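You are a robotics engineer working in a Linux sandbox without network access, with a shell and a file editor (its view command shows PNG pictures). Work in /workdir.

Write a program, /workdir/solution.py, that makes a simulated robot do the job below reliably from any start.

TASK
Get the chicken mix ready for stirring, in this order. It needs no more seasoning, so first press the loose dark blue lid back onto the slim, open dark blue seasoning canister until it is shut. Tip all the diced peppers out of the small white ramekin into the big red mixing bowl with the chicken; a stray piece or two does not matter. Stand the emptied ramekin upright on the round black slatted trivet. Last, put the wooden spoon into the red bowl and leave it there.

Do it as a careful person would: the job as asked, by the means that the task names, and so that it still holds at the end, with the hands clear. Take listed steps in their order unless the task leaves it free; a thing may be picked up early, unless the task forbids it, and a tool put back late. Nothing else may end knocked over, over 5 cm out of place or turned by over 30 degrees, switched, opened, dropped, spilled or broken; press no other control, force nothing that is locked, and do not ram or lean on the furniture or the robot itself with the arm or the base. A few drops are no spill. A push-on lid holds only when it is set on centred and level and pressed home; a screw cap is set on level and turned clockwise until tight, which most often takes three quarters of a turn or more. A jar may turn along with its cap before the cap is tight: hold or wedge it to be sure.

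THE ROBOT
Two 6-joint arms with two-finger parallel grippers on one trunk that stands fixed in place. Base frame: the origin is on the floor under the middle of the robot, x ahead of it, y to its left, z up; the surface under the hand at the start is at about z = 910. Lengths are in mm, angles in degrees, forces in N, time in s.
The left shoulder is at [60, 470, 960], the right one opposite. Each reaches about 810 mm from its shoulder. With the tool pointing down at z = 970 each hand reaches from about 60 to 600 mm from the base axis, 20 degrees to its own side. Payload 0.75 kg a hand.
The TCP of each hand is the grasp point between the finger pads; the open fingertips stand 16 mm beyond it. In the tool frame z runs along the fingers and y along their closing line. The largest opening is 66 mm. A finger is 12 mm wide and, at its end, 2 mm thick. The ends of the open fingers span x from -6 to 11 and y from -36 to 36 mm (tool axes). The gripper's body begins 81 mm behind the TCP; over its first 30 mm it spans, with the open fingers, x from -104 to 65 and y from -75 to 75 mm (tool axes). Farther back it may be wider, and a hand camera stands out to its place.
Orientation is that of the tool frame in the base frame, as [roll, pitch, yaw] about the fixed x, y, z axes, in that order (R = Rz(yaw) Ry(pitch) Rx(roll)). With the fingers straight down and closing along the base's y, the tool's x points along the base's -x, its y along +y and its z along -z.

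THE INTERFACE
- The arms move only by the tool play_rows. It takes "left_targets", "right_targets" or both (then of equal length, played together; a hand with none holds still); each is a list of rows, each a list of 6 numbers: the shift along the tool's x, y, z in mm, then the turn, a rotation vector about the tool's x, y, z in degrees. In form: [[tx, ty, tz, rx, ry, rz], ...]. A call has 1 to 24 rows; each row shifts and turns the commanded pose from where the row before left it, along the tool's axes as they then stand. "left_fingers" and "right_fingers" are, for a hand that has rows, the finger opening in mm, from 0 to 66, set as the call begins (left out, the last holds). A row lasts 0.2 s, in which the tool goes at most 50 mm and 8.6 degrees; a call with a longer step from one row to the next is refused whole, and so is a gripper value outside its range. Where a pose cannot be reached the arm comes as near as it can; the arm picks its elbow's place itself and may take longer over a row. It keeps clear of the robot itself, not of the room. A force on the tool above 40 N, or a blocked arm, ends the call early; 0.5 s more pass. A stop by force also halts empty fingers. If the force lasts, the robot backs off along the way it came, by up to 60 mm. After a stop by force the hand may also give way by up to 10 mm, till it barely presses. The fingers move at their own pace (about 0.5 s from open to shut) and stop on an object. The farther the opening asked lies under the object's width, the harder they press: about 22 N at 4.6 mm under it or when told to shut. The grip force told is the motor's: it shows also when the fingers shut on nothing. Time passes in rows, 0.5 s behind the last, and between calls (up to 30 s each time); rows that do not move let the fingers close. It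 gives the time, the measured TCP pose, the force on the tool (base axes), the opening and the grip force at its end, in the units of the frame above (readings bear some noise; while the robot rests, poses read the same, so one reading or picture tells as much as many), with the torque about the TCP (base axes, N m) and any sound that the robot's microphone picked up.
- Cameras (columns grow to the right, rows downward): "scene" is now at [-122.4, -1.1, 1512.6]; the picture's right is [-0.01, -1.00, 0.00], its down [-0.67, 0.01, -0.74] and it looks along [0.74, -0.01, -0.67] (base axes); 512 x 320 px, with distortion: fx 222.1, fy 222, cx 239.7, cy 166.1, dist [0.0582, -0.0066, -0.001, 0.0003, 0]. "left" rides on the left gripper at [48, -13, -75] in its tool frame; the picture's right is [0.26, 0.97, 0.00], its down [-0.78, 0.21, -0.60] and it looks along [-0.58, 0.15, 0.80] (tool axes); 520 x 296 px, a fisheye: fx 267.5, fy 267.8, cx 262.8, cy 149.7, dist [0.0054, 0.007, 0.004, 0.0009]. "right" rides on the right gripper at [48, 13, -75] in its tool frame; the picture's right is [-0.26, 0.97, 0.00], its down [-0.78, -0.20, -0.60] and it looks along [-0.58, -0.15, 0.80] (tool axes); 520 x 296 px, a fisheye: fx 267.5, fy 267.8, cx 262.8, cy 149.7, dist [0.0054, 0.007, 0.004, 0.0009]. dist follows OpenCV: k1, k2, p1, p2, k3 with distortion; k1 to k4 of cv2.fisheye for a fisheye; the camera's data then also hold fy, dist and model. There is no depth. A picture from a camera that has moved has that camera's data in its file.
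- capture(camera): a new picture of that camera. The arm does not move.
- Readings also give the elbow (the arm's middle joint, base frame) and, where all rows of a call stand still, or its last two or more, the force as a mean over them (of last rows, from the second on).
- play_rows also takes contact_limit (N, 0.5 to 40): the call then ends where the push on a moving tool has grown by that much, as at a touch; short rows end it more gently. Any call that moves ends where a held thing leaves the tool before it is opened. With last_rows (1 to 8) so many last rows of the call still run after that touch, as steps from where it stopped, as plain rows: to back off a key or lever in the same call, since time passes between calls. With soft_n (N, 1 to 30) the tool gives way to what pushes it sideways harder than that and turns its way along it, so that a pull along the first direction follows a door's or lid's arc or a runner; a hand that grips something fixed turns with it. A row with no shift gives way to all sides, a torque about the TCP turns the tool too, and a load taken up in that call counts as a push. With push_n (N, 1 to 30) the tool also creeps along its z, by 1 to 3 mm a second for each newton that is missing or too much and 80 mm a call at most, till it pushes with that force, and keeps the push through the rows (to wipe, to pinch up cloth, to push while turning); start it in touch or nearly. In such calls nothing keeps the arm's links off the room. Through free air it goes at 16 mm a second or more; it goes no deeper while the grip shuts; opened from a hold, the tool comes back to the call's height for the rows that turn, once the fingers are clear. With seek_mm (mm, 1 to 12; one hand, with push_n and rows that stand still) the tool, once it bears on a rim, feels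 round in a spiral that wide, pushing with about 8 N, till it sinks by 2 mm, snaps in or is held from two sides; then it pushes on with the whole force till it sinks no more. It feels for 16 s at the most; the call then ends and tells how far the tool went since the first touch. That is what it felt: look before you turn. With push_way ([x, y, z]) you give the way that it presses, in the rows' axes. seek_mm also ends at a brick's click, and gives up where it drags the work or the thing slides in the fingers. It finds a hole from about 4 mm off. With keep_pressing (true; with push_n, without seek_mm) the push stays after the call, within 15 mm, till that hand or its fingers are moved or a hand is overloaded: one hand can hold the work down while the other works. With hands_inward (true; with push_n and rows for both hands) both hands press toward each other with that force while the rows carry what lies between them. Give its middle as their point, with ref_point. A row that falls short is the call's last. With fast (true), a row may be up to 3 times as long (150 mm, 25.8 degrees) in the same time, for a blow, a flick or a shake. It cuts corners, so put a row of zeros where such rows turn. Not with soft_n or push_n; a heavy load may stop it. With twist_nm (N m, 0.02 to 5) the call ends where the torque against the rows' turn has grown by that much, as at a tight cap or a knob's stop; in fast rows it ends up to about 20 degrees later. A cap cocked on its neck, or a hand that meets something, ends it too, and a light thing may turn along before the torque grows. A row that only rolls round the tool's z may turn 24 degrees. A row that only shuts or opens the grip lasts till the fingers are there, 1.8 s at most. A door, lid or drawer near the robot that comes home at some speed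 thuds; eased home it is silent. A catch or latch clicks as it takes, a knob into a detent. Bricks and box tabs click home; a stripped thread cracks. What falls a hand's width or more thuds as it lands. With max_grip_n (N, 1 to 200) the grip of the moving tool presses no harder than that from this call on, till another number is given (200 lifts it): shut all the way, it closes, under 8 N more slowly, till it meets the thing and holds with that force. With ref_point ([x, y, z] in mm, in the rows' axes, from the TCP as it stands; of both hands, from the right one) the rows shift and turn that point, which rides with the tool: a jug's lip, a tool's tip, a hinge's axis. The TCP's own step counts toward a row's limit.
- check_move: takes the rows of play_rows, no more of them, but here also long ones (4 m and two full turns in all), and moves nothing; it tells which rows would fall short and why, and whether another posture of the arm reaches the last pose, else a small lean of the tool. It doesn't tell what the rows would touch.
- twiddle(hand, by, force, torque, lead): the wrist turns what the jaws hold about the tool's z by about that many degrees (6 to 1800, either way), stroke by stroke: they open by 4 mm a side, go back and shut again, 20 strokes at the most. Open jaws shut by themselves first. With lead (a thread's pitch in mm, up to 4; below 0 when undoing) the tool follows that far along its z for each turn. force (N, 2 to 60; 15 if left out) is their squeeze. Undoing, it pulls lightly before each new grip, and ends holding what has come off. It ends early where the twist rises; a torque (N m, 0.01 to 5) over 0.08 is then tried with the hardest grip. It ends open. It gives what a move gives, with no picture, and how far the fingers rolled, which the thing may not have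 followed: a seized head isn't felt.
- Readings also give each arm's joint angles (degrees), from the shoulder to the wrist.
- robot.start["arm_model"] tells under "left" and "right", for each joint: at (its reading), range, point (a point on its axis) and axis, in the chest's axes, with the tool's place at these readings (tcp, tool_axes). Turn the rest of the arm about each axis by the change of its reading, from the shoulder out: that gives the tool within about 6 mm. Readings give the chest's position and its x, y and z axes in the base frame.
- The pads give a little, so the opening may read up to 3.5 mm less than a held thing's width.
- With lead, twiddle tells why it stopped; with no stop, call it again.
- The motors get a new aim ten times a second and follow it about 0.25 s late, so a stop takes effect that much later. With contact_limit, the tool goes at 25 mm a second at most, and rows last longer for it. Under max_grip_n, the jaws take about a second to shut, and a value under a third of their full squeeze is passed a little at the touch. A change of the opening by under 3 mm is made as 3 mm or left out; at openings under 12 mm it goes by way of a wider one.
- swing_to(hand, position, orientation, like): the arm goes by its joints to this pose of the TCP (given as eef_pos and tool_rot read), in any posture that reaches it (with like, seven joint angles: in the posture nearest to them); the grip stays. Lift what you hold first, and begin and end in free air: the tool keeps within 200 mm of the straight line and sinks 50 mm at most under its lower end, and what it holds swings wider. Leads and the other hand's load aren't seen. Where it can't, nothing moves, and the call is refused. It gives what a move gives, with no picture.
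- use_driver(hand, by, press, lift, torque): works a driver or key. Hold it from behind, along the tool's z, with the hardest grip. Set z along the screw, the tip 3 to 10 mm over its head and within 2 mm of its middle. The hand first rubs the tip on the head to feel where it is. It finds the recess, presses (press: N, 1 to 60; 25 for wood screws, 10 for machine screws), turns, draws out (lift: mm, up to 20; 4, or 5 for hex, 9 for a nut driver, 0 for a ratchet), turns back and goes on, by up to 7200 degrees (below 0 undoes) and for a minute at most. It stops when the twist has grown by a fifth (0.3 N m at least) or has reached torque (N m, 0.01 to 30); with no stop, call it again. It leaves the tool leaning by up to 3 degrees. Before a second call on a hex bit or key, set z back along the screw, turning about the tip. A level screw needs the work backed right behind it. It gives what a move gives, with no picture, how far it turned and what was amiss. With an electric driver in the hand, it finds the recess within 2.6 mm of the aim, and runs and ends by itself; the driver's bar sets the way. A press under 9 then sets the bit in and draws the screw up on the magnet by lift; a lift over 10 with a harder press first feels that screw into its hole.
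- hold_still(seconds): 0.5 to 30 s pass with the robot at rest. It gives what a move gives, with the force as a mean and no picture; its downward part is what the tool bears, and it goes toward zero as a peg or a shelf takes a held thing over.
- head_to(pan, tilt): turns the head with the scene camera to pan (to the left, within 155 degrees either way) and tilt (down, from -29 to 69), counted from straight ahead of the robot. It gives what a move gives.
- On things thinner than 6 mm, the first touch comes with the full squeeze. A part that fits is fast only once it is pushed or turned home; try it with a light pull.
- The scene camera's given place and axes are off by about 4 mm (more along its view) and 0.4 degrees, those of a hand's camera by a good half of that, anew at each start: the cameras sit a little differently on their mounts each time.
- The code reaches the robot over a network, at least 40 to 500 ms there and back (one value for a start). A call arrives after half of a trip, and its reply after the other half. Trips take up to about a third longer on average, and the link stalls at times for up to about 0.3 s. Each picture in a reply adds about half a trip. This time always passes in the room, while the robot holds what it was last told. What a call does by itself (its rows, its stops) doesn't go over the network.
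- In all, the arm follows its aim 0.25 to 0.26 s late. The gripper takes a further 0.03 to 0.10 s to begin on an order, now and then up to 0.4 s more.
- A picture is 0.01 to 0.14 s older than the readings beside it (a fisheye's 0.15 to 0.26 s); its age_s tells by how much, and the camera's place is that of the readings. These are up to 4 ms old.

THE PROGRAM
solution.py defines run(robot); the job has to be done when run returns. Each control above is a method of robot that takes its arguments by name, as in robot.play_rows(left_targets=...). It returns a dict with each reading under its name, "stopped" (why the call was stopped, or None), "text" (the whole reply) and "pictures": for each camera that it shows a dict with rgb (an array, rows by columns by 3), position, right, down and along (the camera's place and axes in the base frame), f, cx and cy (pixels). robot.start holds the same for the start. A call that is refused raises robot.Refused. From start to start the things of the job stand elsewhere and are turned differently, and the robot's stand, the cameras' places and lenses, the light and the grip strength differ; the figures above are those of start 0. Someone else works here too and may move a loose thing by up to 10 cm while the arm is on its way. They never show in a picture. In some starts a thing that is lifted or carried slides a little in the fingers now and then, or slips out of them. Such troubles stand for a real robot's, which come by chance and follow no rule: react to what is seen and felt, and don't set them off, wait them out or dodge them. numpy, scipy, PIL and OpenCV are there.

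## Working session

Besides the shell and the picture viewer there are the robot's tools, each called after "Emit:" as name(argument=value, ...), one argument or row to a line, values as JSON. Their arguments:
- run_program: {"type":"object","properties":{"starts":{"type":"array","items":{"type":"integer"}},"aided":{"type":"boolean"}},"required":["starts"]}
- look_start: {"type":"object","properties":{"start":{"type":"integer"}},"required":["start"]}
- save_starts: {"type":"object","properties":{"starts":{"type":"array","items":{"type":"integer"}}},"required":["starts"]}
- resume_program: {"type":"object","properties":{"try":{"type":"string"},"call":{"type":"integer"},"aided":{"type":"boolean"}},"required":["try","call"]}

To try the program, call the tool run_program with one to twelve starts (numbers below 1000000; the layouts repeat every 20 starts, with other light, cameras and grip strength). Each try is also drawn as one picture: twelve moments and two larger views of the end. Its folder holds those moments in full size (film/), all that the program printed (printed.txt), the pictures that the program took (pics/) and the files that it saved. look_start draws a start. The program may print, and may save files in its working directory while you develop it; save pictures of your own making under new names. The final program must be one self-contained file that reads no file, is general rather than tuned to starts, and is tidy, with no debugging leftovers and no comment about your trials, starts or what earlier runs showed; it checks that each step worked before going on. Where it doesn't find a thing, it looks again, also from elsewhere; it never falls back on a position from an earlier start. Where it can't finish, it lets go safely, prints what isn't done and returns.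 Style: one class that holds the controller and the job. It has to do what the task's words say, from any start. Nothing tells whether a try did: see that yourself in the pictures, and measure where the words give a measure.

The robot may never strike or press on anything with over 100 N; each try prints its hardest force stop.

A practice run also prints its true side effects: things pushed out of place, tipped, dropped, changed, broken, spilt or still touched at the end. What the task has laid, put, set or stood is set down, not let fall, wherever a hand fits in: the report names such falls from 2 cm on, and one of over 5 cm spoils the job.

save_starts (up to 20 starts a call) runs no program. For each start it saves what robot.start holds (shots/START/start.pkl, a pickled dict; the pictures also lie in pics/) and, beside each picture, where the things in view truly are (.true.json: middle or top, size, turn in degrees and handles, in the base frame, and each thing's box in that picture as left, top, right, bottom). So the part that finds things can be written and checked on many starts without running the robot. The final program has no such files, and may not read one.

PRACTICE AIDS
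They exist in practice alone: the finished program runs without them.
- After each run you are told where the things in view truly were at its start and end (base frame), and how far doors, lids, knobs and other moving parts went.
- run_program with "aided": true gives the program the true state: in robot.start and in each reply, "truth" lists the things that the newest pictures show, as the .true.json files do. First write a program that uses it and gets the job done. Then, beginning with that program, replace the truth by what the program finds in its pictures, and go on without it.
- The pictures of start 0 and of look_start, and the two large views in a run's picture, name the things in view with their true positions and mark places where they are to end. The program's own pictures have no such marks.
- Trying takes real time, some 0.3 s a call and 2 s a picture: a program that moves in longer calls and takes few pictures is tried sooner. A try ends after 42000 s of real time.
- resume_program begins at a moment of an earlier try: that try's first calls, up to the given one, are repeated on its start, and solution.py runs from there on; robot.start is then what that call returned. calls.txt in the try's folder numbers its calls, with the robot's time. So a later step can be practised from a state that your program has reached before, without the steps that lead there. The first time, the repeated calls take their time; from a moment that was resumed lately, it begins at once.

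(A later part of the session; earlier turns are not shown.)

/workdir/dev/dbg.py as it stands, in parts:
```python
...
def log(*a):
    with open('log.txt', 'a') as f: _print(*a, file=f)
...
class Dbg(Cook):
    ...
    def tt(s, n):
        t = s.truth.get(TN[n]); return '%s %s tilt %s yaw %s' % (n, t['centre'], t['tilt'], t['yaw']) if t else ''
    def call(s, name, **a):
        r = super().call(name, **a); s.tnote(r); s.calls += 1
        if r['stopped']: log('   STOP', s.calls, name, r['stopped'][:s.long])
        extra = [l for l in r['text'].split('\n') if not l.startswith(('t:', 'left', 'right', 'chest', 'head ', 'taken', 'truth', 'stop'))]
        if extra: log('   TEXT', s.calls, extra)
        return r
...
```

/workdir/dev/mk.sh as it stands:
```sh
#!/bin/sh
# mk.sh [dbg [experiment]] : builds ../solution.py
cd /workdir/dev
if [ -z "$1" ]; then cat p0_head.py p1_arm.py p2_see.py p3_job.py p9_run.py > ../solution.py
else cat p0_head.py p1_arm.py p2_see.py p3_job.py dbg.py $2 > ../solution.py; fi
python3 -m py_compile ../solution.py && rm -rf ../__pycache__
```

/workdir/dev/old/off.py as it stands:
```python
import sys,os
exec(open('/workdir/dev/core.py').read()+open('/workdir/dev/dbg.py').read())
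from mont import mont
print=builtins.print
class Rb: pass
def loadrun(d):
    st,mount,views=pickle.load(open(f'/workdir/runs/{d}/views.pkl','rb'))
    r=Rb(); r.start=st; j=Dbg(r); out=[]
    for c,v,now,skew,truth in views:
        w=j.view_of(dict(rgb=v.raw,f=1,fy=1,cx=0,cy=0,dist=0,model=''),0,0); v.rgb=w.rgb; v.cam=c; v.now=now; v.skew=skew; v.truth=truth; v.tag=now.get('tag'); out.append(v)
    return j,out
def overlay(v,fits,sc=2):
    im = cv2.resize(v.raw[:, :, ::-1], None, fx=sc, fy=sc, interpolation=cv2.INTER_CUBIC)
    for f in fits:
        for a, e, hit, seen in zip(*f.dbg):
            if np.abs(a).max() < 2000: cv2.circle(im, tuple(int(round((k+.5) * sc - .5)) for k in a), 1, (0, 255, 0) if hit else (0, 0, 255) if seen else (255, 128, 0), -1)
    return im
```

```bash
cd /workdir/dev; cat p3_job.py p9_run.py
```

```text
    # ---------------------------------------------------------------- finding things

    def survey(self, *names):
        """Finds things with the head's camera, turning the head and clearing the hands away if need be."""
        missing = list(names)
        for head in (None, (0, 45), (-30, 50), (30, 50), (0, 62), (0, 40)):
            if head:
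                for hand in self.arm:
                    if not self.arm[hand].load:
                        self.park(hand)
                self.call("head_to", pan=head[0], tilt=head[1])
            view = self.look("scene")
            for name in tuple(missing):
                found = self.spot(view, name, self.at[name] * (1, 1, 0) + WORKTOP * Z, 150) if name in self.at else None
                found = found or self.spot(view, name, np.array([300.0, 0.0, WORKTOP]), 700)
                if found:
                    self.note(name, found)
                    missing.remove(name)
            if not missing:
                return
        raise RuntimeError("can't see the " + " or the ".join(missing))

    def has_moved(self, name):
        """Whether the head's camera, looking past the arm, shows a big thing away from its last place."""
        found = self.spot(self.look("scene"), name, self.at[name], 130)
        if found and np.linalg.norm(found.pos - self.at[name]) > 22:
            self.note(name, found)
            return True
        return False

    def note(self, name, found):
        self.at[name] = found.pos
        if name == "spoon":
            self.spoon_axes = found.rot

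    def best_fit(self, view, name, starts, spread):
        """The fit of a thing's outline that matches best, from these poses."""
        best = None
        for start, reaches in product(starts, ((10, 5, 3, 2), (20, 12, 6, 3, 2))):
            found = self.fit(view, lambda eye: self.outline(name, eye), *start, spread, reaches)
            best = found if not best or found.match > best.match else best
            if best.match > 0.9:
                break
        return best

    def sight(self, hand, name, search=0.0, view=None, least=0.6):
        """Measures a thing with a hand's camera, searching that far about its last place; gives how far it was off.

        The things stand level, so a lean in the picture is the tool's own skew, and is corrected."""
        view = view or self.look(hand)
        rim = (10.0 if name == "spoon" else SIZE[name][1]) * Z
        starts = [(self.at[name] + rim, self.spoon_axes if name == "spoon" else np.eye(3))]
        seen = search and self.spot(view, name, self.at[name], search)
        if seen:
            starts += [(view.pos + far * (seen.pos + rim - view.pos), seen.rot) for far in (1.0, 1.15, 0.87)]
        tilt = 3.0 if search else 1.5
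        found = self.best_fit(view, name, starts, [10, 10, 10, tilt, tilt, 5.0 if name == "spoon" else 0.01])
        if found.match < least:
            raise RuntimeError("the %s can't be made out" % name)
        pos, rot = self.pose(hand)
        level = turn(np.degrees(np.cross(found.rot[:, 2], Z))) if name != "spoon" else np.eye(3)
        self.arm[hand].skew = self.arm[hand].skew @ rot.T @ level @ rot
        found.pos = pos + level @ (found.pos - pos) - rim
        off = np.linalg.norm(found.pos - self.at[name])
        self.note(name, found)
        return off

    # ---------------------------------------------------------------- holding things

    def hand_for(self, name):
        return "left" if self.at[name][1] > 0 else "right"

    def take_up(self, hand, name, opening, rim, axes=np.eye(3)):
        """Notes how a thing sits in the hand that has just shut on it, and the opening that will free it."""
        pos, rot = self.pose(hand)
        self.arm[hand].load = SimpleNamespace(name=name, opening=opening, pos=rot.T @ (rim - pos), rot=rot.T @ axes, taken_at=(pos, rot))
        if not self.holds(hand):
            raise RuntimeError("the fingers have missed the %s" % name)

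    def holds(self, hand):
        return bool(self.arm[hand].load) and self.now[hand + "_width"] > 1.0 and self.now[hand + "_finger_force"] > 3.0

    def check_load(self, hand, spread=3.0):
        """Looks how the held thing sits in the fingers now."""
        load, view = self.arm[hand].load, self.look(hand)
        if not self.holds(hand):
            raise RuntimeError("the %s has slipped" % load.name)
        pos, rot = self.pose(hand)
        found = self.best_fit(view, load.name, [(pos + rot @ load.pos, rot @ load.rot)], [spread] * 5 + [spread if load.name == "spoon" else 0.01])
        if found.match > 0.5:
            load.pos, load.rot = rot.T @ (found.pos - pos), rot.T @ found.rot
        return view

    def let_go(self, hand):
        """Opens the fingers and draws them away from the thing."""
        load, self.arm[hand].load = self.arm[hand].load, None
        self.grip(hand, load.opening)
        if self.now[hand + "_finger_force"] > 2.0:
            # The gripper leaves out very small changes, so the opening is asked for again from farther in.
            self.grip(hand, self.now[hand + "_width"] - 3.5)
            self.grip(hand, load.opening)
        pos, rot = self.pose(hand)
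        if load.name == "lid":
            ahead = unit(rot[:, 2] * (1, 1, 0))
            self.move(hand, (pos + 5 * ahead, rot), (pos + 8 * ahead + 14 * Z, rot), step=3)
        else:
            self.move(hand, (pos + 40 * Z, rot), step=8)

    def put_back(self, hand):
        """Sets what the hand still holds down where it came from."""
        load = self.arm[hand].load
        if self.holds(hand):
            pos, rot = load.taken_at
            if np.linalg.norm((self.pose(hand)[0] - pos)[:2]) > 15:
                self.rise(hand, 1090.0, step=15)
                self.move(hand, self.above(hand, pos, rot, 1090.0), step=20)
            self.move(hand, (pos + 12 * Z, rot), step=15)
            self.move(hand, (pos + Z, rot), step=3)
        self.let_go(hand)

    # ---------------------------------------------------------------- the lid
    # The lid is wider than the jaws open. They take it by a chord, leaning so that their edges reach towards its middle.

    @staticmethod
    def lid_pose(centre, heading, ahead, up, aside=0.0):
        """The pose that has the fingertips so far ahead of, above and beside a point."""
        rot = leaning(heading, 41.0)
        return centre + turn(Z, heading) @ (ahead, aside, up) - rot @ HEEL, rot

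    def lid_heading(self, hand, centre, stations):
        options = []
        for offset in range(-100, 101, 10):
            heading = self.bearing(hand, centre) + offset
            poses = [self.lid_pose(centre, heading, *station) for station in stations]
            options.append((0.2 * abs(offset + 20), heading, poses))
        return self.choose(hand, options)

    def put_lid_on(self):
        self.survey("canister", "lid", "bowl")
        hand = self.hand_for("lid")
        self.gauge_canister(hand)
        self.take_lid(hand)
        self.set_lid(hand)

    def gauge_canister(self, hand):
        """The held lid will hide the canister, so it is measured first, from where the hand will set the lid on.

        It is also measured from the side; that view stays open and will tell whether it has been moved."""
        side = (-30, 38, 110 if hand == "right" else -110)

        def at(*station):
            return self.lid_pose(self.at["canister"] + 110 * Z, heading, *station)

        heading, q = self.lid_heading(hand, self.at["canister"] + 110 * Z, [(-70, 45), (15, 0), side])
        self.travel(hand, *at(-70, 45), q, fingers=66)
        self.sight(hand, "canister", 130)
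        self.move(hand, at(-10, 22))
        self.sight(hand, "canister", 60)
        self.settle(hand, *at(5, 12), 1.5, 1)
        self.sight(hand, "canister")
        gauge = self.gauge = SimpleNamespace(heading=heading, skew=self.arm[hand].skew, place=self.at["canister"], side_pose=at(*side))
        self.move(hand, at(0, 25), gauge.side_pose)
        if self.sight(hand, "canister", 40) > 25:
            raise RuntimeError("the canister has been moved")
        gauge.from_side, self.at["canister"] = self.at["canister"], gauge.place

    def take_lid(self, hand):
        def at(*station):
            return self.lid_pose(self.at["lid"], heading, *station)

        heading, q = self.lid_heading(hand, self.at["lid"], [(-50, 55), (30, 0), (7, 0)])
        self.travel(hand, *at(-50, 55), q, fingers=66)
        self.sight(hand, "lid", 130)
        for _ in range(3):
            self.move(hand, at(0, 22))
            self.sight(hand, "lid", 60)
            self.settle(hand, *at(8, 13), 1.5, 1)
            self.sight(hand, "lid")
            self.move(hand, at(30, 11), at(30, 3), step=10)
            self.settle(hand, *at(26, 0), 1.2, 1, step=3)
            self.move(hand, at(12, -2.5), step=3)
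            self.grip(hand, 62.5)
            pos, rot = self.pose(hand)
            if self.now[hand + "_width"] > 64.3 and self.now[hand + "_finger_force"] > 5:
                return self.take_up(hand, "lid", 66, pos + rot @ HEEL - 16.5 * flat(heading) + 7 * Z)
            self.grip(hand, 66)
            self.move(hand, (pos + 6 * flat(heading), rot), (pos + 8 * flat(heading) + 14 * Z, rot), step=4)
        raise RuntimeError("the lid won't go deep enough into the fingers")

    def set_lid(self, hand):
        arm, gauge = self.arm[hand], self.gauge
        arm.skew = gauge.skew
        self.rise(hand, gauge.side_pose[0][2], step=15)
        self.move(hand, gauge.side_pose, step=20, swing=4)
        view = self.check_load(hand)
        pos, rot = self.pose(hand)
        self.hide(view, pos + (arm.load.pos + np.vstack([rings(0, 36), rings(-7, 36)]) @ arm.load.rot.T) @ rot.T)
        self.at["canister"] = gauge.from_side
        if self.sight(hand, "canister", 130, view, 0.5) > 14:
            raise RuntimeError("the canister has been moved")
        self.at["canister"], arm.skew, rot = gauge.place, gauge.skew, leaning(gauge.heading, 41.0)

        def lid_at(up):
            return self.at["canister"] + (117 + up) * Z - rot @ arm.load.pos, rot

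        self.move(hand, lid_at(22), lid_at(10), step=15)
        self.check_load(hand)
        for up, within, tries in ((4, 0.5, 4), (1, 0.6, 2), (-2, 1.0, 0)):
            self.settle(hand, *lid_at(up), within, tries, step=2)
        self.check_load(hand)
        self.let_go(hand)
        self.at["lid"] = self.at["canister"] + 106.5 * Z

    def press_lid(self):
        hand = self.hand_for("lid")
        heading = self.bearing(hand, self.at["lid"])

        def tips_at(lean, back, up):
            rot = leaning(heading, lean)
            return self.at["lid"] + (7 + up) * Z - back * flat(heading) - rot @ TIP, rot

        lean, q = self.choose(hand, [(lean, lean, [tips_at(lean, 10, 22), tips_at(lean, 0, 0)]) for lean in range(15, 45, 5)])
        self.travel(hand, *tips_at(lean, 10, 22), q, fingers=66)
        self.sight(hand, "lid", 130, least=0.35)
        self.settle(hand, *tips_at(lean, 0, 10), 1.2, 2, fingers=0, rest=2)
        self.move(hand, tips_at(lean, 0, -1), step=3)
        try:
            for force in (10, 18, 24, 28):
                self.press(hand, *tips_at(lean, 0, -1), *np.linspace(force - 8, force, 6))
                if "snap" in self.now["text"]:
                    break
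        except RuntimeError as stop:
            print("pressing ended early:", stop)
        snapped = "snap" in self.now["text"]
        self.move(hand, tips_at(lean, 0, 22), step=5)
        if not snapped:
            raise RuntimeError("the lid has not snapped home")

    # ---------------------------------------------------------------- the ramekin
    # It is pinched by its wall, with the hand's camera looking into it, and is tipped by rolling the hand over.

    @staticmethod
    def pinch(foot, heading, side, up=0.0):
        """The pose that pinches the wall of a ramekin standing at 'foot', which then is on that side (left: 1) of the fingers."""
        rot = leaning(heading, 45.0, 180.0)
        return foot + turn(Z, heading) @ (9.0, -46.0 * side, 58.0 - 19.0 + up) - rot @ TIP, rot

    def pouring(self, hand, start, side, rim, axes):
        """The ways to tip a ramekin, whose rim and axes are given in the tool's, over the bowl, from the pose 'start'."""
        bowl, shape = self.at["bowl"], rim + np.vstack([rings(0, 49), rings(-58, 45)]) @ axes.T
        bearing = self.bearing(hand, bowl)
        for short, offset in product((0, 20, 40), range(-90, 91, 15)):
            poses = []
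            for part in np.linspace(0, 1, 7):
                rot = leaning(bearing + offset, 45 + 52 * part ** 1.5, 180 * (1 - side * part))
                height = WORKTOP + 112 - min((BODY @ rot.T)[:, 2].min() - 21, (shape @ rot.T)[:, 2].min() - 30 * (1 - 2 * part))
                poses.append(((bowl - short * flat(bearing) - rot @ rim) * (1, 1, 0) + height * Z, rot))
            yield 0.5 * short + 0.1 * abs(offset), poses, [self.above(hand, *start, poses[0][0][2]), *poses]

    def standing(self, hand, start, rim, axes):
        """The ways to stand a held ramekin on the trivet, from the pose 'start'."""
        level = turn(np.degrees(np.cross(start[1] @ axes[:, 2], Z))) @ start[1]
        for yaw in range(-120, 121, 15):
            rot = turn(Z, yaw) @ level
            pos = self.at["trivet"] + (18 + 58) * Z - rot @ rim
            outward = abs((pos - TOOL_LENGTH * rot[:, 2])[1]) - abs(self.arm[hand].shoulder[1])
            yield 0.1 * abs(yaw) + 0.3 * max(outward, 0), (pos, rot), [(pos * (1, 1, 0) + start[0][2] * Z, rot), (pos, rot)]

    def take_ramekin(self):
        self.survey("ramekin", "bowl", "trivet")
        hand = self.hand_for("ramekin")
        foot, options = self.at["ramekin"], []
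        for offset, side in product(range(-100, 101, 10), (1, -1)):
            heading = self.bearing(hand, foot) + offset
            options.append((0.1 * abs(offset), (heading, side), [self.pinch(foot, heading, side, up) for up in (70, 0)]))
        for (heading, side), q in self.ways(hand, options):
            pos, rot = self.pinch(foot, heading, side)
            held = rot.T @ (foot + 58 * Z - pos), rot.T
            if any(self.ways(hand, self.pouring(hand, (pos, rot), side, *held), q)):
                break
        else:
            raise RuntimeError("no grip on the ramekin would let it be tipped")
        self.travel(hand, *self.pinch(foot, heading, side, 70), q, fingers=18)
        self.sight(hand, "ramekin", 130)
        self.settle(hand, *self.pinch(self.at["ramekin"], heading, side, 33), 1.5, 1)
        self.sight(hand, "ramekin", 40)
        self.settle(hand, *self.pinch(self.at["ramekin"], heading, side, 25), 1.0, 2)
        self.move(hand, self.pinch(self.at["ramekin"], heading, side), step=5)
        self.grip(hand, 0)
        self.take_up(hand, "ramekin", 18, self.at["ramekin"] + 58 * Z)
        self.side = side
        self.move(hand, self.pinch(self.at["ramekin"], heading, side, 20), step=5)
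        self.check_load(hand, 5.0)

    def peppers_left(self, hand):
        """The share of the ramekin's inside that still has the colour of peppers."""
        view, load = self.check_load(hand), self.arm[hand].load
        pos, rot = self.pose(hand)
        inside = np.vstack([circle(radius, 0.0, np.arange(0, 360, 100 / radius)) for radius in np.arange(1, 43, 1.7)])
        pixels = self.project(view, pos + (load.pos + inside @ load.rot.T) @ rot.T)
        seen = self.sample(view.free, pixels, "constant") > 0.9
        return (self.sample(self.shade(view, "pepper"), pixels)[seen] > 0.6).mean()

    def tip_peppers(self):
        self.take_ramekin()
        hand = self.hand_for("ramekin")
        load = self.arm[hand].load
        self.rise(hand, 1100.0, step=15)
        self.survey("bowl")
        for _ in range(3):
            poses, _ = self.choose(hand, self.pouring(hand, self.pose(hand), self.side, load.pos, load.rot), self.joints(hand))
            self.move(hand, self.above(hand, *self.pose(hand), poses[0][0][2]), poses[0], step=20, swing=4)
            if not self.has_moved("bowl"):
                break
        self.check_load(hand)
        self.move(hand, *poses[1:], step=12, swing=3.5)
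        for _ in range(4):
            if self.peppers_left(hand) < 0.02:
                break
            self.move(hand, *[poses[-2], poses[-1]] * 2, swing=7)
        left = self.peppers_left(hand)
        self.move(hand, *poses[-2::-1], step=20)
        if left > 0.05:
            raise RuntimeError("peppers are still in the ramekin")

    def stand_ramekin(self):
        hand = self.hand_for("ramekin")
        if not self.arm[hand].load:
            self.take_ramekin()
            self.rise(hand, 1100.0, step=15)
        load = self.arm[hand].load
        self.check_load(hand)
        self.survey("trivet")
        for _ in range(3):
            (pos, rot), _ = self.choose(hand, self.standing(hand, self.pose(hand), load.pos, load.rot), self.joints(hand))
            self.move(hand, self.above(hand, pos, rot, self.pose(hand)[0][2]), step=25)
            if not self.has_moved("trivet"):
                break
        self.move(hand, (pos + 25 * Z, rot), step=20)
        self.check_load(hand)
        rot = turn(np.degrees(np.cross(rot @ load.rot[:, 2], Z))) @ rot
        self.lower(hand, self.at["trivet"] + (18 + 58) * Z - rot @ load.pos, rot, 12.0)
        self.at["ramekin"] = self.pose(hand)[0] + rot @ load.pos - 58 * Z
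        self.let_go(hand)
        if self.sight(hand, "ramekin") > 20:
            raise RuntimeError("the ramekin doesn't stand where it was set")

    # ---------------------------------------------------------------- the spoon

    def spoon_grip(self, along, flip, lean, roll, up=0.0):
        """The pose that holds the handle so far from the head, leaning along the handle and rolled about it."""
        axes = turn(Z, heading_of(self.spoon_axes[:, 0]))
        rot = axes @ turn(X, roll) @ leaning(0.0, lean, flip)
        return self.at["spoon"] + axes @ (-along, 0, 10) + (9.0 - TIP[2]) * rot[:, 2] - TIP[0] * rot[:, 0] + up * Z, rot

    def laying(self, hand, start, head, axes):
        """The ways to lay a held spoon with its head on the food and its handle on the bowl's rim."""
        for yaw, roll, past in product(range(0, 360, 15), range(-45, 46, 15), (20, 0)):
            spoon = turn(Z, yaw) @ turn(Y, 20.0) @ turn(X, roll)
            rot = spoon @ axes.T
            pos = self.at["bowl"] + (112 + 6) * Z - 133 * flat(yaw) + (142 + past) * spoon[:, 0] - rot @ head
            cost = 0.4 * abs(roll) - 0.4 * past + 0.03 * np.linalg.norm(turn_between(start[1], rot))
            yield cost, (pos, rot), [self.above(hand, *start, 1080.0), self.above(hand, pos, rot, 1080.0), (pos, rot)]

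    def take_spoon(self, hand):
        options = [(0.2 * (grip[0] - 88) + 0.2 * abs(grip[2]) + 0.8 * abs(grip[3]), grip, [self.spoon_grip(*grip, up) for up in (60, 0)])
                   for grip in product((88, 125), (0, 180), range(-30, 46, 15), range(-24, 25, 8))]
        for grip, q in self.ways(hand, options):
            pos, rot = self.spoon_grip(*grip)
            if any(self.ways(hand, self.laying(hand, (pos, rot), rot.T @ (self.at["spoon"] + 10 * Z - pos), rot.T @ self.spoon_axes), q)):
                break
        else:
            raise RuntimeError("no grip on the spoon would get it to the bowl")
        self.travel(hand, *self.above(hand, *self.spoon_grip(*grip), 1030.0), q, fingers=28)
        self.sight(hand, "spoon", 130)
        self.settle(hand, *self.spoon_grip(*grip, 30), 1.5, 1)
        self.sight(hand, "spoon", 30)
        self.lower(hand, *self.spoon_grip(*grip, 3), 5.0)
        self.grip(hand, 0)
        self.take_up(hand, "spoon", 28, self.at["spoon"] + 10 * Z, self.spoon_axes)
        self.move(hand, self.spoon_grip(*grip, 30), step=6)
        self.check_load(hand)

    def lay_spoon(self):
        self.park("left")
        self.survey("spoon", "bowl", "canister")
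        hand = self.hand_for("spoon")
        self.take_spoon(hand)
        load = self.arm[hand].load
        self.rise(hand, 1080.0, step=20)
        self.check_load(hand)
        self.has_moved("bowl")
        for _ in range(3):
            (pos, rot), _ = self.choose(hand, self.laying(hand, self.pose(hand), load.pos, load.rot), self.joints(hand))
            self.move(hand, self.above(hand, pos, rot, 1090.0), step=25)
            if not self.has_moved("bowl"):
                break
        self.check_load(hand)
        self.lower(hand, pos, rot, 14.0)
        self.let_go(hand)

    # ---------------------------------------------------------------- the job

    def recover(self):
        for hand, arm in self.arm.items():
            if arm.load:
                self.put_back(hand)
            self.park(hand)

    def run(self):
        steps = [("set the lid on the canister", self.put_lid_on), ("press the lid shut", self.press_lid),
                 ("tip the peppers into the bowl", self.tip_peppers), ("stand the ramekin on the trivet", self.stand_ramekin),
                 ("put the spoon into the bowl", self.lay_spoon)]
        for words, step in steps:
            step()
            if step == self.press_lid:
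                self.recover()
        self.recover()
def run(robot):
    Cook(robot).run()
```

```bash
cd /workdir/dev; cat dbg.py off.py t_plan.py last.sh mont.py
```

```text
import pickle, builtins, os, traceback
np.set_printoptions(precision=1, suppress=True, linewidth=220)
_print = builtins.print
def log(*a):
    with open('log.txt', 'a') as f: _print(*a, file=f)
def print(*a): _print(*a); log('PRINT', *a)
def rv(R): return Rotation.from_matrix(R).as_rotvec(degrees=True)
TN = {'lid': 'canister lid', 'canister': 'seasoning canister', 'ramekin': 'ramekin', 'bowl': 'mixing bowl', 'trivet': 'trivet', 'spoon': 'wooden spoon'}
class Dbg(Cook):
    n = 0; calls = 0; long = 90; quiet = True
    def __init__(s, robot):
        s.truth = {}; s.views = []; s.fits = []; s.tnote(robot.start)
        super().__init__(robot); s.fits = []
    def tnote(s, r):
        for t in r.get('truth') or []:
            if isinstance(t, dict) and 'name' in t: s.truth[t['name']] = t
    def T(s, n):
        t = s.truth.get(TN[n])
        if not t: return np.full(3, np.nan)
        c = np.array(t['centre'], float)
        if n == 'spoon': return c + 108.5 * flat(t['yaw']) - 12 * Z
        return c - SIZE[n][1] / 2 * Z
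    def tt(s, n):
        t = s.truth.get(TN[n]); return '%s %s tilt %s yaw %s' % (n, t['centre'], t['tilt'], t['yaw']) if t else ''
    def call(s, name, **a):
        r = super().call(name, **a); s.tnote(r); s.calls += 1
        if r['stopped']: log('   STOP', s.calls, name, r['stopped'][:s.long])
        extra = [l for l in r['text'].split('\n') if not l.startswith(('t:', 'left', 'right', 'chest', 'head ', 'taken', 'truth', 'stop'))]
        if extra: log('   TEXT', s.calls, extra)
        return r
    def view_of(s, picture, pos, rot):
        v = Cook.view_of(picture, pos, rot); v.raw = picture['rgb']; return v
    def look(s, c):
        v = super().look(c); s.views.append((c, v, {k: x for k, x in s.now.items() if k not in ('pictures', 'text', 'truth')}, {h: (a.skew, a.load and dict(vars(a.load))) for h, a in s.arm.items()}, dict(s.truth), dict(s.at))); s.fits = []; return v
    def fit(s, view, outline, *a, **k):
        f = super().fit(view, outline, *a, **k)
        pts = np.vstack([p for _, p, _ in outline(f.rot.T @ (view.pos - f.pos))])
        s.fits.append((f.match, s.project(view, f.pos + pts @ f.rot.T), f.pos.copy(), f.rot)); return f
    def spot(s, view, name, near, reach):
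        f = super().spot(view, name, near, reach); s.score = f.score if f else 0; s.last = f.pos if f else np.full(3, np.nan); return f
    def show(s, tag):
        v = s.views[-1][1]; im = cv2.resize(v.raw[:, :, ::-1], None, fx=2, fy=2, interpolation=cv2.INTER_CUBIC)
        if s.fits:
            for a in max(s.fits, key=lambda f: f[0])[1]:
                if np.abs(a).max() < 2000: cv2.circle(im, tuple(int(round(k * 2 + .5)) for k in a), 1, (0, 255, 0), -1)
        cv2.imwrite('d%02d_%s.jpg' % (len(s.views) - 1, tag), im)
    def st(s, h, tag=''):
        p, R = s.pose(h)
        log('%-12s c%d t=%.0f' % (tag, s.calls, s.now['t']), 'pos', p, 'lead', s.arm[h].aim[0] - p, 'F', np.array(s.now[h + '_ft_force']), 'w', s.now[h + '_width'], 'g', s.now[h + '_finger_force'], 'q', s.joints(h).round().astype(int))
    def survey(s, *names):
        super().survey(*names); log('survey c%d' % s.calls, *['%s %s %s' % (n, s.at[n][:2], (s.at[n] - s.T(n))[:2]) for n in names])
    def sight(s, hand, name, search=0., view=None, *a, **k):
        s.score = 0; s.fits = []
        try:
            off = super().sight(hand, name, search, view, *a, **k); return off
        finally:
            s.show(name); log(' sight v%d' % (len(s.views) - 1), name, s.at[name], 'err', s.at[name] - s.T(name), 'skew', rv(s.arm[hand].skew), 'score %.2f' % s.score, 'match', '%.2f/%d' % (max([0] + [f[0] for f in s.fits]), len(s.fits)))
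    def check_load(s, hand, *a, **k):
        l = s.arm[hand].load
        try: return super().check_load(hand, *a, **k)
        finally:
            s.show('held'); p, R = s.pose(hand)
            log(' load v%d' % (len(s.views) - 1), l.name, l.pos, 'tilt', (R @ l.rot)[:2, 2] * 57.3, 'at', p + R @ l.pos, 'w', s.now[hand + '_width'], 'g', s.now[hand + '_finger_force'], 'match', '%.2f/%d' % (max([0] + [f[0] for f in s.fits]), len(s.fits)), '| true', s.tt(l.name), s.T('canister') if l.name == 'lid' else '')
    def choose(s, hand, *a, **k):
        c, q = super().choose(hand, *a, **k); log(' choose', c if np.isscalar(c) else '', q.round()); return c, q
    def lower(s, hand, pos, rot, *a):
        c = s.calls; super().lower(hand, pos, rot, *a); log(' lower', s.calls - c, 'calls, end', s.pose(hand)[0] - pos)
    def peppers_left(s, hand):
        x = super().peppers_left(hand); log(' peppers %.3f' % x); return x
    def has_moved(s, n):
        a = s.at[n]; r = super().has_moved(n); log(' moved', n, r, s.last - a, 'score %.2f' % s.score); return r
    def travel(s, hand, *a, **k):
        super().travel(hand, *a, **k); s.st(hand, ' travel')
    def settle(s, hand, pos, rot, *a, **k):
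        c = s.calls; s.first = None; super().settle(hand, pos, rot, *a, **k); s.quiet or log('   settle', s.calls - c, 'first', s.first - pos, 'end', s.pose(hand)[0] - pos)
    def move(s, hand, *p, **k):
        r = super().move(hand, *p, **k); s.first = s.pose(hand)[0]
        if np.linalg.norm(s.first - p[-1][0]) > 4 and not r: log('   move miss', s.first - p[-1][0])
        return r
    def grip(s, hand, o):
        super().grip(hand, o); s.st(hand, ' grip %.0f' % o)
    def press(s, hand, pos, rot, *f):
        super().press(hand, pos, rot, *f); s.st(hand, ' press %d' % f[-1])
    def save(s):
        for c, v, *_ in s.views: v.rgb = None; v.shades = {}; v.free = v.free.astype(np.uint8)
        pickle.dump((s.robot.start, s.views), open('views.pkl', 'wb'))
def run(robot):
    j = EXP(robot)
    try: j.run()
    except Exception: log(traceback.format_exc()[-700:])
    log('END t=%.0f calls %d' % (j.now['t'], j.calls), *[j.tt(n) for n in TN]); j.save()
EXP = Dbg
# offline helpers: load a run's views with the current code
import pickle, sys, types, numpy as np
src = ''.join(open('/workdir/dev/' + f).read() for f in ('p0_head.py', 'p1_arm.py', 'p2_see.py', 'p3_job.py'))
exec(src)
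np.set_printoptions(precision=1, suppress=True, linewidth=220)
def rv(R): return Rotation.from_matrix(R).as_rotvec(degrees=True)
def load(run):
    start, views = pickle.load(open('/workdir/runs/%s/views.pkl' % run, 'rb'))
    c = Cook(types.SimpleNamespace(start=start))
    out = []
    for cam, v, now, arms, truth, at in views:
        pic = dict(rgb=v.raw, f=v.focus[0], fy=v.focus[1], cx=v.centre[0], cy=v.centre[1], dist=v.dist, model='fisheye' if v.on_hand else 'x')
        w = Cook.view_of(pic, v.pos, v.rot); w.free = v.free.astype(np.float32); w.raw = v.raw
        out.append(types.SimpleNamespace(cam=cam, view=w, now=now, arms=arms, truth=truth, at=at))
    return c, out
def enter(c, s):
    c.now.update(s.now); c.at = dict(s.at)
    for h, (sk, l) in s.arms.items():
        c.arm[h].skew = sk; c.arm[h].load = l and types.SimpleNamespace(**l)
exec(open('off.py').read())
import time
c,V=load('021_start5')
base=dict(canister=(400,-280),lid=(340,-380),ramekin=(360,190),bowl=(400,-50),trivet=(340,360),spoon=(537,-453))
for d in ((0,0),(0,100),(0,-50),(100,100),(50,0),(50,-50)):
    c.at={k:np.array([v[0]+d[0],v[1]+d[1],910.]) for k,v in base.items()}; c.spoon_axes=turn(Z,-89)
    t=time.time(); hand='left'; foot=c.at['ramekin']; options=[]; c.arm[hand].load=None
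    for offset, side in product(range(-100, 101, 10), (1, -1)):
        heading = c.bearing(hand, foot) + offset
        options.append((0.1 * abs(offset), (heading, side), [c.pinch(foot, heading, side, up) for up in (70, 0)]))
    for (heading, side), q in c.ways(hand, options):
        pos, rot = c.pinch(foot, heading, side); held = rot.T @ (foot + 58 * Z - pos), rot.T
        w=next(c.ways(hand, c.pouring(hand, (pos, rot), side, *held), q),None)
        if w: break
    else: print(d,'no pour',time.time()-t); continue
    poses=w[0]; qq=q
    print(d,'off',round(heading-c.bearing(hand,foot)),side,q.round(),'%.1fs'%(time.time()-t))
    for p,r in between([(pos,rot),poses[0]],100,20): qq=c.inverse(hand,p,r,qq)
    q0=qq
    for p,r in poses:
        qq=c.inverse(hand,p,r,qq); u=r@held[1][:,2]; rim=p+r@held[0]; low=rim+44*unit(-Z+u[2]*u+1e-6)
        if d==(0,0) or p is poses[-1][0]: print('    ',p.round(),'tilt %.0f'%np.degrees(np.arccos(min(u[2],1))),'lip',(low-c.at['bowl']).round(),qq.round(),'span %.0f'%np.linalg.norm(c.wrist(hand,p,r)))
    c.arm[hand].load=types.SimpleNamespace(name='ramekin')
    w=next(c.ways(hand,c.standing(hand,poses[0],*held),q0),None); print('    stand',w and (w[0][0].round(),round(heading_of(w[0][1][:,2]))))
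    t=time.time(); hand='right'
    options = [(0.2 * (grip[0] - 88) + 0.2 * abs(grip[2]) + 0.8 * abs(grip[3]), grip, [c.spoon_grip(*grip, up) for up in (60, 0)])
                   for grip in product((88, 125), (0, 180), range(-30, 46, 15), range(-24, 25, 8))]
    for grip, q in c.ways(hand, options):
        pos, rot = c.spoon_grip(*grip); ax=rot.T @ c.spoon_axes
        w=next(c.ways(hand, c.laying(hand, (pos, rot), rot.T @ (c.at["spoon"] + 10 * Z - pos), ax), q),None)
        if w: sp=w[0][1]@ax; print('    spoon',grip,q.round(),'lay',w[0][0].round(),'yaw %.0f roll %.0f'%(heading_of(sp[:,0]),np.degrees(np.arcsin(sp[2,1]/.94))),'%.1fs'%(time.time()-t)); break
    else: print('    no spoon',time.time()-t)
#!/bin/sh
# last.sh [pattern] : logs of the newest run_program call
cd /workdir; n=$(ls -dt runs/* | head -1 | sed 's/_start.*//')
for r in $(ls -d ${n}_start* | sort -V); do echo "== $r"; grep -E "${1:-.}" $r/log.txt | cut -c1-${2:-230}; done
import sys,cv2,numpy as np,os
def mont(files,out,scale=2,cols=2,labels=None):
    ims=[]
    for k,f in enumerate(files):
        im=cv2.imread(f) if isinstance(f,str) else f
        im=cv2.resize(im,None,fx=scale,fy=scale,interpolation=cv2.INTER_CUBIC)
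        lab = labels[k] if labels else (f.replace('runs/','').replace('/pics','') if isinstance(f,str) else str(k))
        cv2.putText(im,lab,(5,16),0,0.5,(0,255,255),1)
        ims.append(im)
    H=max(i.shape[0] for i in ims);W=max(i.shape[1] for i in ims)
    rows=(len(ims)+cols-1)//cols
    M=np.zeros((rows*H,cols*W,3),np.uint8)
    for k,im in enumerate(ims):
        r,c=divmod(k,cols);M[r*H:r*H+im.shape[0],c*W:c*W+im.shape[1]]=im
    cv2.imwrite(out,M)
if __name__=='__main__':
    mont(sys.argv[3:],'dev/m.png',float(sys.argv[1]),int(sys.argv[2]))
```

View /workdir/start0/pics/000_scene.png

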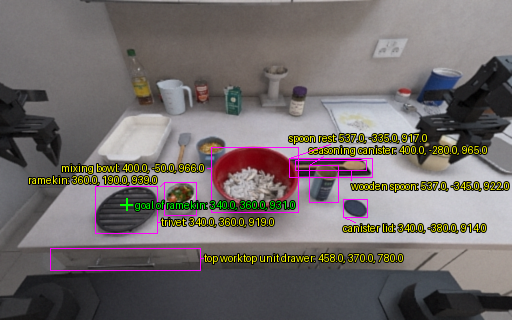

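```bash
cd /workdir/dev; ./mk.sh dbg; python3 t_plan.py 2>&1 | grep -E "spoon|stand|no "
```

```text
    stand (array([356., 404., 978.]), -27)
    spoon (88, 0, 0, 0) [ 12.  26.  66.   0.  88. 101.] lay [ 400.    8. 1010.] yaw -90 roll 0 0.1s
    stand (array([342., 414., 978.]), 9)
    spoon (88, 0, 0, 8) [ 24.  27.  65.  -3.  80. 114.] lay [ 332.   85. 1017.] yaw -30 roll 15 0.6s
    stand (array([383., 328., 978.]), -74)
    spoon (88, 0, 0, 0) [ 6. 25. 69.  0. 86. 95.] lay [ 429.  -50. 1010.] yaw -120 roll 0 0.1s
    stand (array([445., 506., 978.]), -14)
    no spoon 1.6805174350738525
    stand (array([403., 405., 978.]), -23)
    spoon (88, 0, 0, 8) [ 12.  31.  58.  -1.  82. 101.] lay [ 420.   -0. 1010.] yaw -60 roll 0 0.5s
    stand (array([345., 300., 978.]), -71)
    spoon (88, 180, -15, 0) [  0.  37.  50.  15.  93. -90.] lay [ 450.  -21. 1019.] yaw -90 roll 0 0.3s
```

Emit:
run_program(
  starts=[0],
  aided=true,
)

```text
start 0: the program ran to its end; ended at 30 s after 24 calls; force stops 0; side effects: none; picture: runs/023_start0/film.png
truly, at the start (base frame, mm): seasoning canister middle [400.0, -280.0, 965.0], turned -90.0 degrees; ramekin middle [360.0, 190.0, 939.0], turned -90.0 degrees; mixing bowl middle [400.0, -50.0, 966.0], turned -90.0 degrees; trivet middle [340.0, 360.0, 919.0], turned -90.0 degrees; wooden spoon middle [537.0, -345.0, 922.0], turned -89.0 degrees; canister lid middle [340.0, -380.0, 914.0], turned -90.0 degrees; spoon rest middle [537.0, -335.0, 917.0], turned -89.0 degrees; top worktop unit drawer middle [458.0, 370.0, 780.0], slid to 0.0 (shut 0.0, open 475.0)
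truly, at the end (base frame, mm): seasoning canister middle [400.0, -280.0, 965.0], turned -90.0 degrees; ramekin middle [360.0, 190.0, 939.0], turned -90.0 degrees; mixing bowl middle [400.0, -50.0, 966.0], turned -90.0 degrees; trivet middle [340.0, 360.0, 919.0], turned -90.0 degrees; wooden spoon middle [537.0, -345.0, 922.0], turned -89.0 degrees; canister lid middle [337.0, -379.0, 914.0], turned -90.0 degrees; spoon rest middle [537.0, -335.0, 917.0], turned -89.0 degrees; top worktop unit drawer middle [458.0, 370.0, 780.0], slid to 0.0 (shut 0.0, open 475.0); chip bowl middle [580.0, -750.0, 953.0], turned -90.0 degrees
truly, parts that move: top worktop unit drawer slides from 0 (shut) to 475 (open) mm: 0 at the start, 0 to 0 on the way, 0 at the end; right pan cupboard door turns from 0 (shut) to 108 (open) degrees: 0 at the start, 0 to 0 on the way, 0 at the end
```

```bash
cd /workdir; dev/last.sh . 260; ls runs/023_start0
```

```text
== runs/023_start0
survey c1 canister [ 400.9 -285.8] [ 0.9 -5.8] lid [ 333.6 -384.9] [-6.4 -4.9] bowl [390.6 -54.4] [-9.4 -4.4]
 choose 8.37619807845017 [ 49. -29. 122. -30.  57.  50.]
 travel      c3 t=4 pos [ 325.8 -296.2 1086.2] lead [-1.9 -1.7  5.6] F [ 8.4 10.   7.1] w 65.9 g 0.0 q [ 48 -29 122 -30  57  49]
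 sight v1 canister [ 397.4 -278.9  910.6] err [-2.6  1.1  0.6] skew [ 1.6 -0.7 -1.4] score 0.80 match 0.97/1
 sight v2 canister [ 396.8 -279.2  910.6] err [-3.2  0.8  0.6] skew [ 1.6 -0.5 -1.4] score 0.90 match 0.98/1
 sight v3 canister [ 397.1 -279.3  910.3] err [-2.9  0.7  0.3] skew [ 1.6 -0.6 -1.4] score 0.00 match 0.91/1
 sight v4 canister [ 396.6 -280.4  909.4] err [-3.4 -0.4 -0.6] skew [ 1.8 -1.1 -1.6] score 0.70 match 0.87/8
 choose -12.71593118062907 [ 54. -35. 146. -44.  60.  87.]
 travel      c13 t=16 pos [ 279.5 -371.7  983.2] lead [ 0.1 -0.5  0.4] F [-0.6 -1.3  7.4] w 65.9 g 0.1 q [ 52 -37 146 -42  57  86]
 sight v5 lid [ 335.4 -379.6  906.2] err [-4.6  0.4 -4.3] skew [ 1.4 -0.6 -1.2] score 0.94 match 1.00/1
 sight v6 lid [ 335.5 -379.5  908. ] err [-4.5  0.5 -2.5] skew [ 1.5 -0.2 -1.3] score 0.87 match 0.99/1
 sight v7 lid [ 336.3 -379.7  908.2] err [-3.7  0.3 -2.3] skew [ 1.6 -0.4 -1.4] score 0.00 match 0.94/1
 grip 62     c23 t=27 pos [ 343.7 -381.3  926.3] lead [-1.6  0.8  4.1] F [11.6  2.3  0.6] w 65.3 g 14.2 q [ 36 -20 148 -57  34  93]
   STOP 24 play_rows stopped in row 5 (right hand): the held thing left the tool; the commanded pose is now the
^^^^^^^^^^^^^^^^^^^^^^^^^^^^^^^^^
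  File "solution.py", line 307, in rise
    self.move(hand, *(self.above(hand, pos, rot, z) for z in np.linspace(pos[2], height, 4)[1:]), **options)
    ~~~~~~~~~^^^^^^^^^^^^^^^^^^^^^^^^^^^^^^^^^^^^^^^^^^^^^^^^^^^^^^^^^^^^^^^^^^^^^^^^^^^^^^^^^^^^^^^^^^^^^^^
  File "solution.py", line 1029, in move
    r = super().move(hand, *p, **k); s.first = s.pose(hand)[0]
  File "solution.py", line 254, in move
    self.play(hand, aims, **options)
    ~~~~~~~~~^^^^^^^^^^^^^^^^^^^^^^^
  File "solution.py", line 238, in play
    raise RuntimeError(stopped)
RuntimeError: stopped in row 5 (right hand): the held thing left the tool; the commanded pose is now the measured one
END t=30 calls 24 lid [337.0, -379.0, 914.0] tilt 0 yaw -90.0 canister [400.0, -280.0, 965.0] tilt 0 yaw -90.0 ramekin [360.0, 190.0, 939.0] tilt 0 yaw -90.0 bowl [400.0, -50.0, 966.0] tilt 0 yaw -90.0 trivet [340.0, 360.0, 919.0] tilt 0 yaw -90.0 spoon [537.0
calls.txt
d01_canister.jpg
d02_canister.jpg
d03_canister.jpg
d04_canister.jpg
d05_lid.jpg
d06_lid.jpg
d07_lid.jpg
film
film.png
log.txt
pics
printed.txt
solution.py
views.pkl
```

```bash
cd /workdir; cat runs/023_start0/calls.txt | cut -c1-200; ls runs/023_start0/film runs/023_start0/pics
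```

```text
1 0.3 s capture
2 3.1 s swing_to
3 4.2 s play_rows
4 4.5 s capture
5 6.2 s play_rows
6 6.5 s capture
7 7.8 s play_rows
8 8.1 s capture
9 10.1 s play_rows
10 10.5 s capture
11 12.3 s play_rows
12 13.9 s swing_to
13 15.7 s play_rows
14 16.0 s capture
15 17.7 s play_rows
16 18.0 s capture
17 19.3 s play_rows
18 19.6 s capture
19 21.5 s play_rows
20 22.7 s play_rows
21 23.8 s play_rows
22 25.6 s play_rows
23 27.2 s play_rows
24 29.6 s play_rows
runs/023_start0/film:
00_0s.png
01_0s.png
02_0s.png
03_6s.png
04_12s.png
05_12s.png
06_18s.png
07_18s.png
08_23s.png
09_30s.png
10_30s.png
11_30s.png

runs/023_start0/pics:
000_left.json
000_left.png
000_right.json
000_right.png
000_scene.json
000_scene.png
001_scene.json
001_scene.png
004_right.json
004_right.png
007_right.json
007_right.png
009_right.json
009_right.png
011_right.json
011_right.png
016_right.json
016_right.png
019_right.json
019_right.png
021_right.json
021_right.png
```

View /workdir/runs/023_start0/film.png

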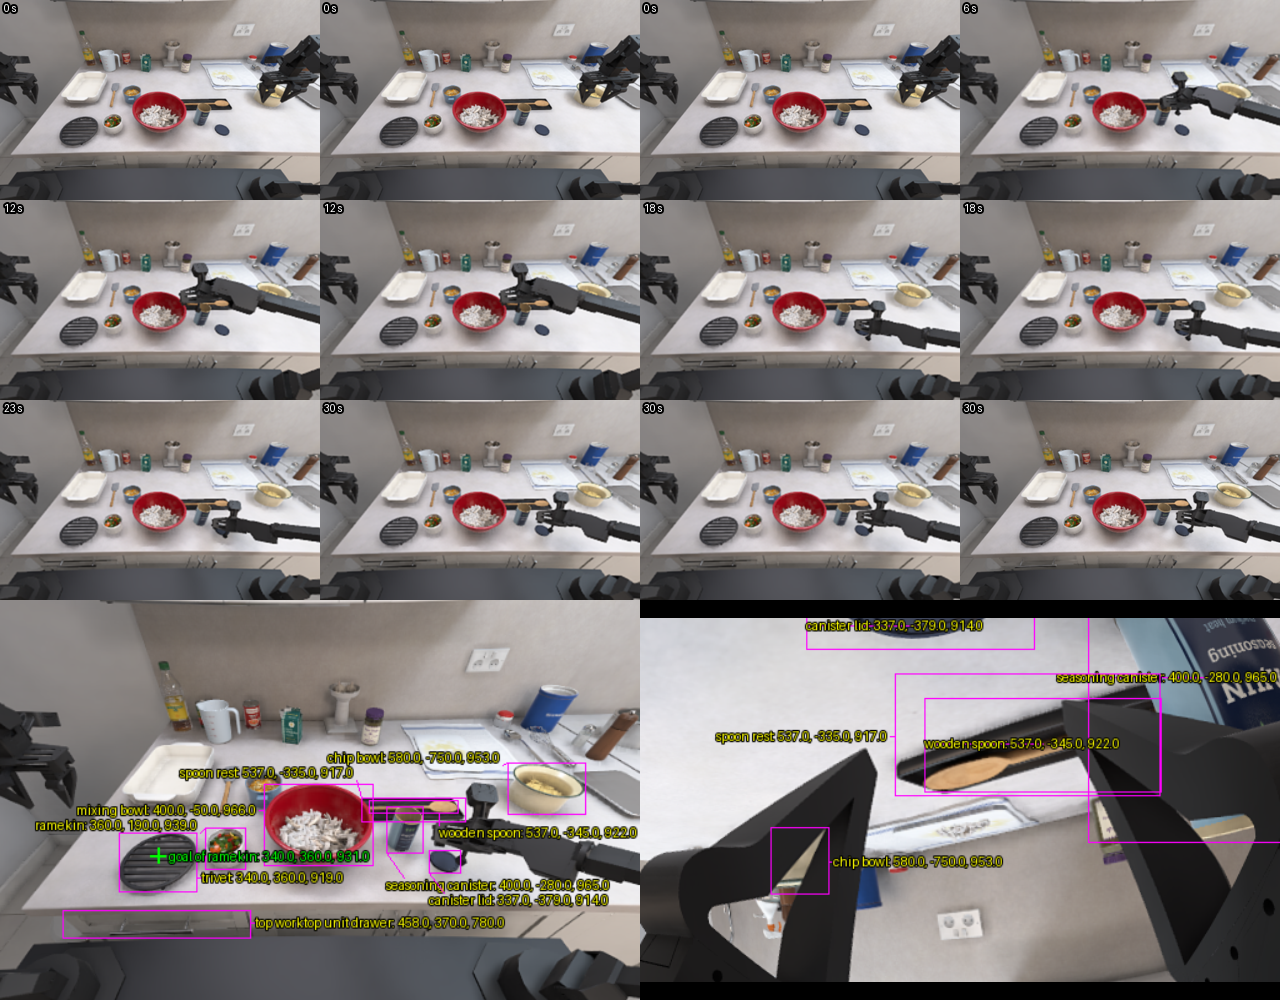

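```bash
cd /workdir/dev; cat e1.py | head -60; cat > e2.py <<'E'
class EXP(Dbg):
    def __init__(s, robot):
        s.truth = {}; s.views = []; s.fits = []
        s.robot = robot; s.now = dict(robot.start); s.at = {}
        log(list(robot.start.keys()))
    def run(s):
        r = s.robot
        for k in range(8):
            R = Rotation.from_euler("xyz", s.now["right_tool_rot"], degrees=True).as_matrix()
            rep = s.call('play_rows', right_targets=[list(R.T @ (0, 0, 5.0)) + [0, 0, 0]])
            rep = s.call('capture', camera='right')
            log(k, s.now['right_eef_pos'], s.now['right_width'], s.now['right_finger_force'], s.now['right_ft_force'], s.tt('lid'))
    def save(s): pass
E
./mk.sh dbg e2.py
```

```text
class E(Dbg):
    def rel(s, h, hd):
        v = s.look(h); pos, rot = s.pose(h)
        f = max((s.fit(v, lambda e: s.outline('lid', e), s.at['lid'] + 7 * Z - k * flat(hd), np.eye(3), [8, 8, 3, .5, .5, .01], (10, 5, 3, 2)) for k in (0, 5)), key=lambda f: f.match)
        return '%s m%.1f z%.1f Fz%.0f' % (turn(Z, -hd) @ (f.pos - pos - rot @ HEEL), f.match, (pos + rot @ HEEL - s.at['lid'])[2], s.now[h + '_ft_force'][2])
    def run(s):
        s.survey('lid', 'canister', 'bowl'); h = 'right'
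        hd, q = s.lid_heading(h, s.at['lid'], [(-50, 55), (22, 0), (7, 0)])
        s.travel(h, *s.lid_pose(s.at['lid'], hd, -50, 55), q, fingers=66)
        s.sight(h, 'lid', 130); home = s.at['lid'].copy()
        for a1, u1 in VARS:
            s.move(h, s.lid_pose(s.at['lid'], hd, 0, 24)); s.sight(h, 'lid', 60)
            s.settle(h, *s.lid_pose(s.at['lid'], hd, 8, 12), 1.5, 1); s.sight(h, 'lid'); home[2] = s.at['lid'][2]
            s.settle(h, *s.lid_pose(s.at['lid'], hd, 23, 4), 1.5, 1)
            s.settle(h, *s.lid_pose(s.at['lid'], hd, 22, .5), .8, 2); r1 = s.rel(h, hd)
            s.move(h, s.lid_pose(s.at['lid'], hd, a1, u1), step=4); r2 = s.rel(h, hd)
            s.grip(h, 62.5); r3 = s.rel(h, hd); w1 = s.now[h + '_width'], s.now[h + '_finger_force']
            pos, rot = s.pose(h)
            try:
                s.move(h, (pos + 12 * Z, rot), (pos + 12 * Z + (home - s.at['lid']) + 4 * flat(hd), rot), step=6); res = 'up %s %s' % (s.now[h + '_width'], s.now[h + '_finger_force'])
                s.move(h, (pos + 1.5 * Z + (home - s.at['lid']) + 4 * flat(hd), rot), step=4); s.at['lid'] = home.copy()
            except RuntimeError as e: res = 'LOST'
            s.let_go(h, 66); pos, rot = s.pose(h)
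            s.move(h, (pos + 5 * flat(hd), rot), (pos + 15 * Z + 7 * flat(hd), rot), step=5)
            log('RES', a1, u1, r1, '|', r2, '|', r3, w1, res)
VARS = [(11, .5), (14, .5), (13, -2.5)] * 2
EXP = E
```

Emit:
resume_program(
  try="023_start0",
  call=23,
  aided=true,
)

```text
start 0: the program ran to its end; ended at 40 s after 16 calls; force stops 0; side effects: none; picture: runs/024_start0/film.png
truly, at the start (base frame, mm): seasoning canister middle [400.0, -280.0, 965.0], turned -90.0 degrees; ramekin middle [360.0, 190.0, 939.0], turned -90.0 degrees; mixing bowl middle [400.0, -50.0, 966.0], turned -90.0 degrees; trivet middle [340.0, 360.0, 919.0], turned -90.0 degrees; wooden spoon middle [537.0, -345.0, 922.0], turned -89.0 degrees; canister lid middle [340.0, -380.0, 914.0], turned -90.0 degrees; spoon rest middle [537.0, -335.0, 917.0], turned -89.0 degrees; top worktop unit drawer middle [458.0, 370.0, 780.0], slid to 0.0 (shut 0.0, open 475.0)
truly, at the end (base frame, mm): seasoning canister middle [400.0, -280.0, 965.0], turned -90.0 degrees; ramekin middle [360.0, 190.0, 939.0], turned -90.0 degrees; mixing bowl middle [400.0, -50.0, 966.0], turned -90.0 degrees; trivet middle [340.0, 360.0, 919.0], turned -90.0 degrees; wooden spoon middle [537.0, -345.0, 922.0], turned -89.0 degrees; canister lid middle [332.0, -383.0, 914.0], turned -91.0 degrees; spoon rest middle [537.0, -335.0, 917.0], turned -89.0 degrees; top worktop unit drawer middle [458.0, 370.0, 780.0], slid to 0.0 (shut 0.0, open 475.0); chip bowl middle [580.0, -750.0, 953.0], turned -90.0 degrees
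truly, parts that move: top worktop unit drawer slides from 0 (shut) to 475 (open) mm: 0 at the start, 0 to 0 on the way, 0 at the end; right pan cupboard door turns from 0 (shut) to 108 (open) degrees: 0 at the start, 0 to 0 on the way, 0 at the end
```

```bash
cd /workdir; dev/last.sh . 400
```

```text
== runs/024_start0
['stopped', 'text', 't', 'left_eef_pos', 'left_tool_rot', 'left_ft_force', 'left_mean force', 'left_torque', 'left_width', 'left_finger_force', 'left_joint angles', 'left_elbow', 'right_eef_pos', 'right_tool_rot', 'right_ft_force', 'right_mean force', 'right_torque', 'right_width', 'right_finger_force', 'right_joint angles', 'right_elbow', "right joints allow a turn about the tool's z of", 'chest 
0 [340.9, -382.4, 926.5] 65.1 14.4 [7.1, 0.2, -5.8] lid [335.0, -381.0, 914.0] tilt 0 yaw -91.0
1 [338.3, -383.7, 929.7] 65.1 13.9 [4.2, -0.2, -10.7] lid [332.0, -382.0, 917.0] tilt 1 yaw -91.0
2 [337.5, -383.9, 934.9] 65.1 13.9 [2.3, -2.3, -11.0] lid [331.0, -382.0, 923.0] tilt 1 yaw -91.0
   STOP 7 play_rows stopped in row 1 (right hand): the held thing left the tool; the commanded pose is now the
3 [336.9, -383.4, 940.6] 62.6 0.1 [-1.9, 1.3, -1.4] lid [332.0, -383.0, 914.0] tilt 0 yaw -91.0
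4 [334.8, -385.0, 939.2] 62.6 0.1 [2.5, -1.6, -10.1] lid [332.0, -383.0, 914.0] tilt 0 yaw -91.0
5 [333.7, -385.3, 943.3] 62.6 0.0 [1.5, 0.1, -12.9] lid [332.0, -383.0, 914.0] tilt 0 yaw -91.0
6 [333.8, -385.1, 947.8] 62.6 0.0 [1.1, 1.9, -11.4] lid [332.0, -383.0, 914.0] tilt 0 yaw -91.0
7 [334.9, -384.4, 953.6] 62.6 0.0 [1.9, -0.2, -10.8] lid [332.0, -383.0, 914.0] tilt 0 yaw -91.0
END t=40 calls 16 lid [332.0, -383.0, 914.0] tilt 0 yaw -91.0 canister [400.0, -280.0, 965.0] tilt 0 yaw -90.0 ramekin [360.0, 190.0, 939.0] tilt 0 yaw -90.0 bowl [400.0, -50.0, 966.0] tilt 0 yaw -90.0 trivet [340.0, 360.0, 919.0] tilt 0 yaw -90.0 spoon [537.0, -345.0, 922.0] tilt 0 yaw -89.0
```

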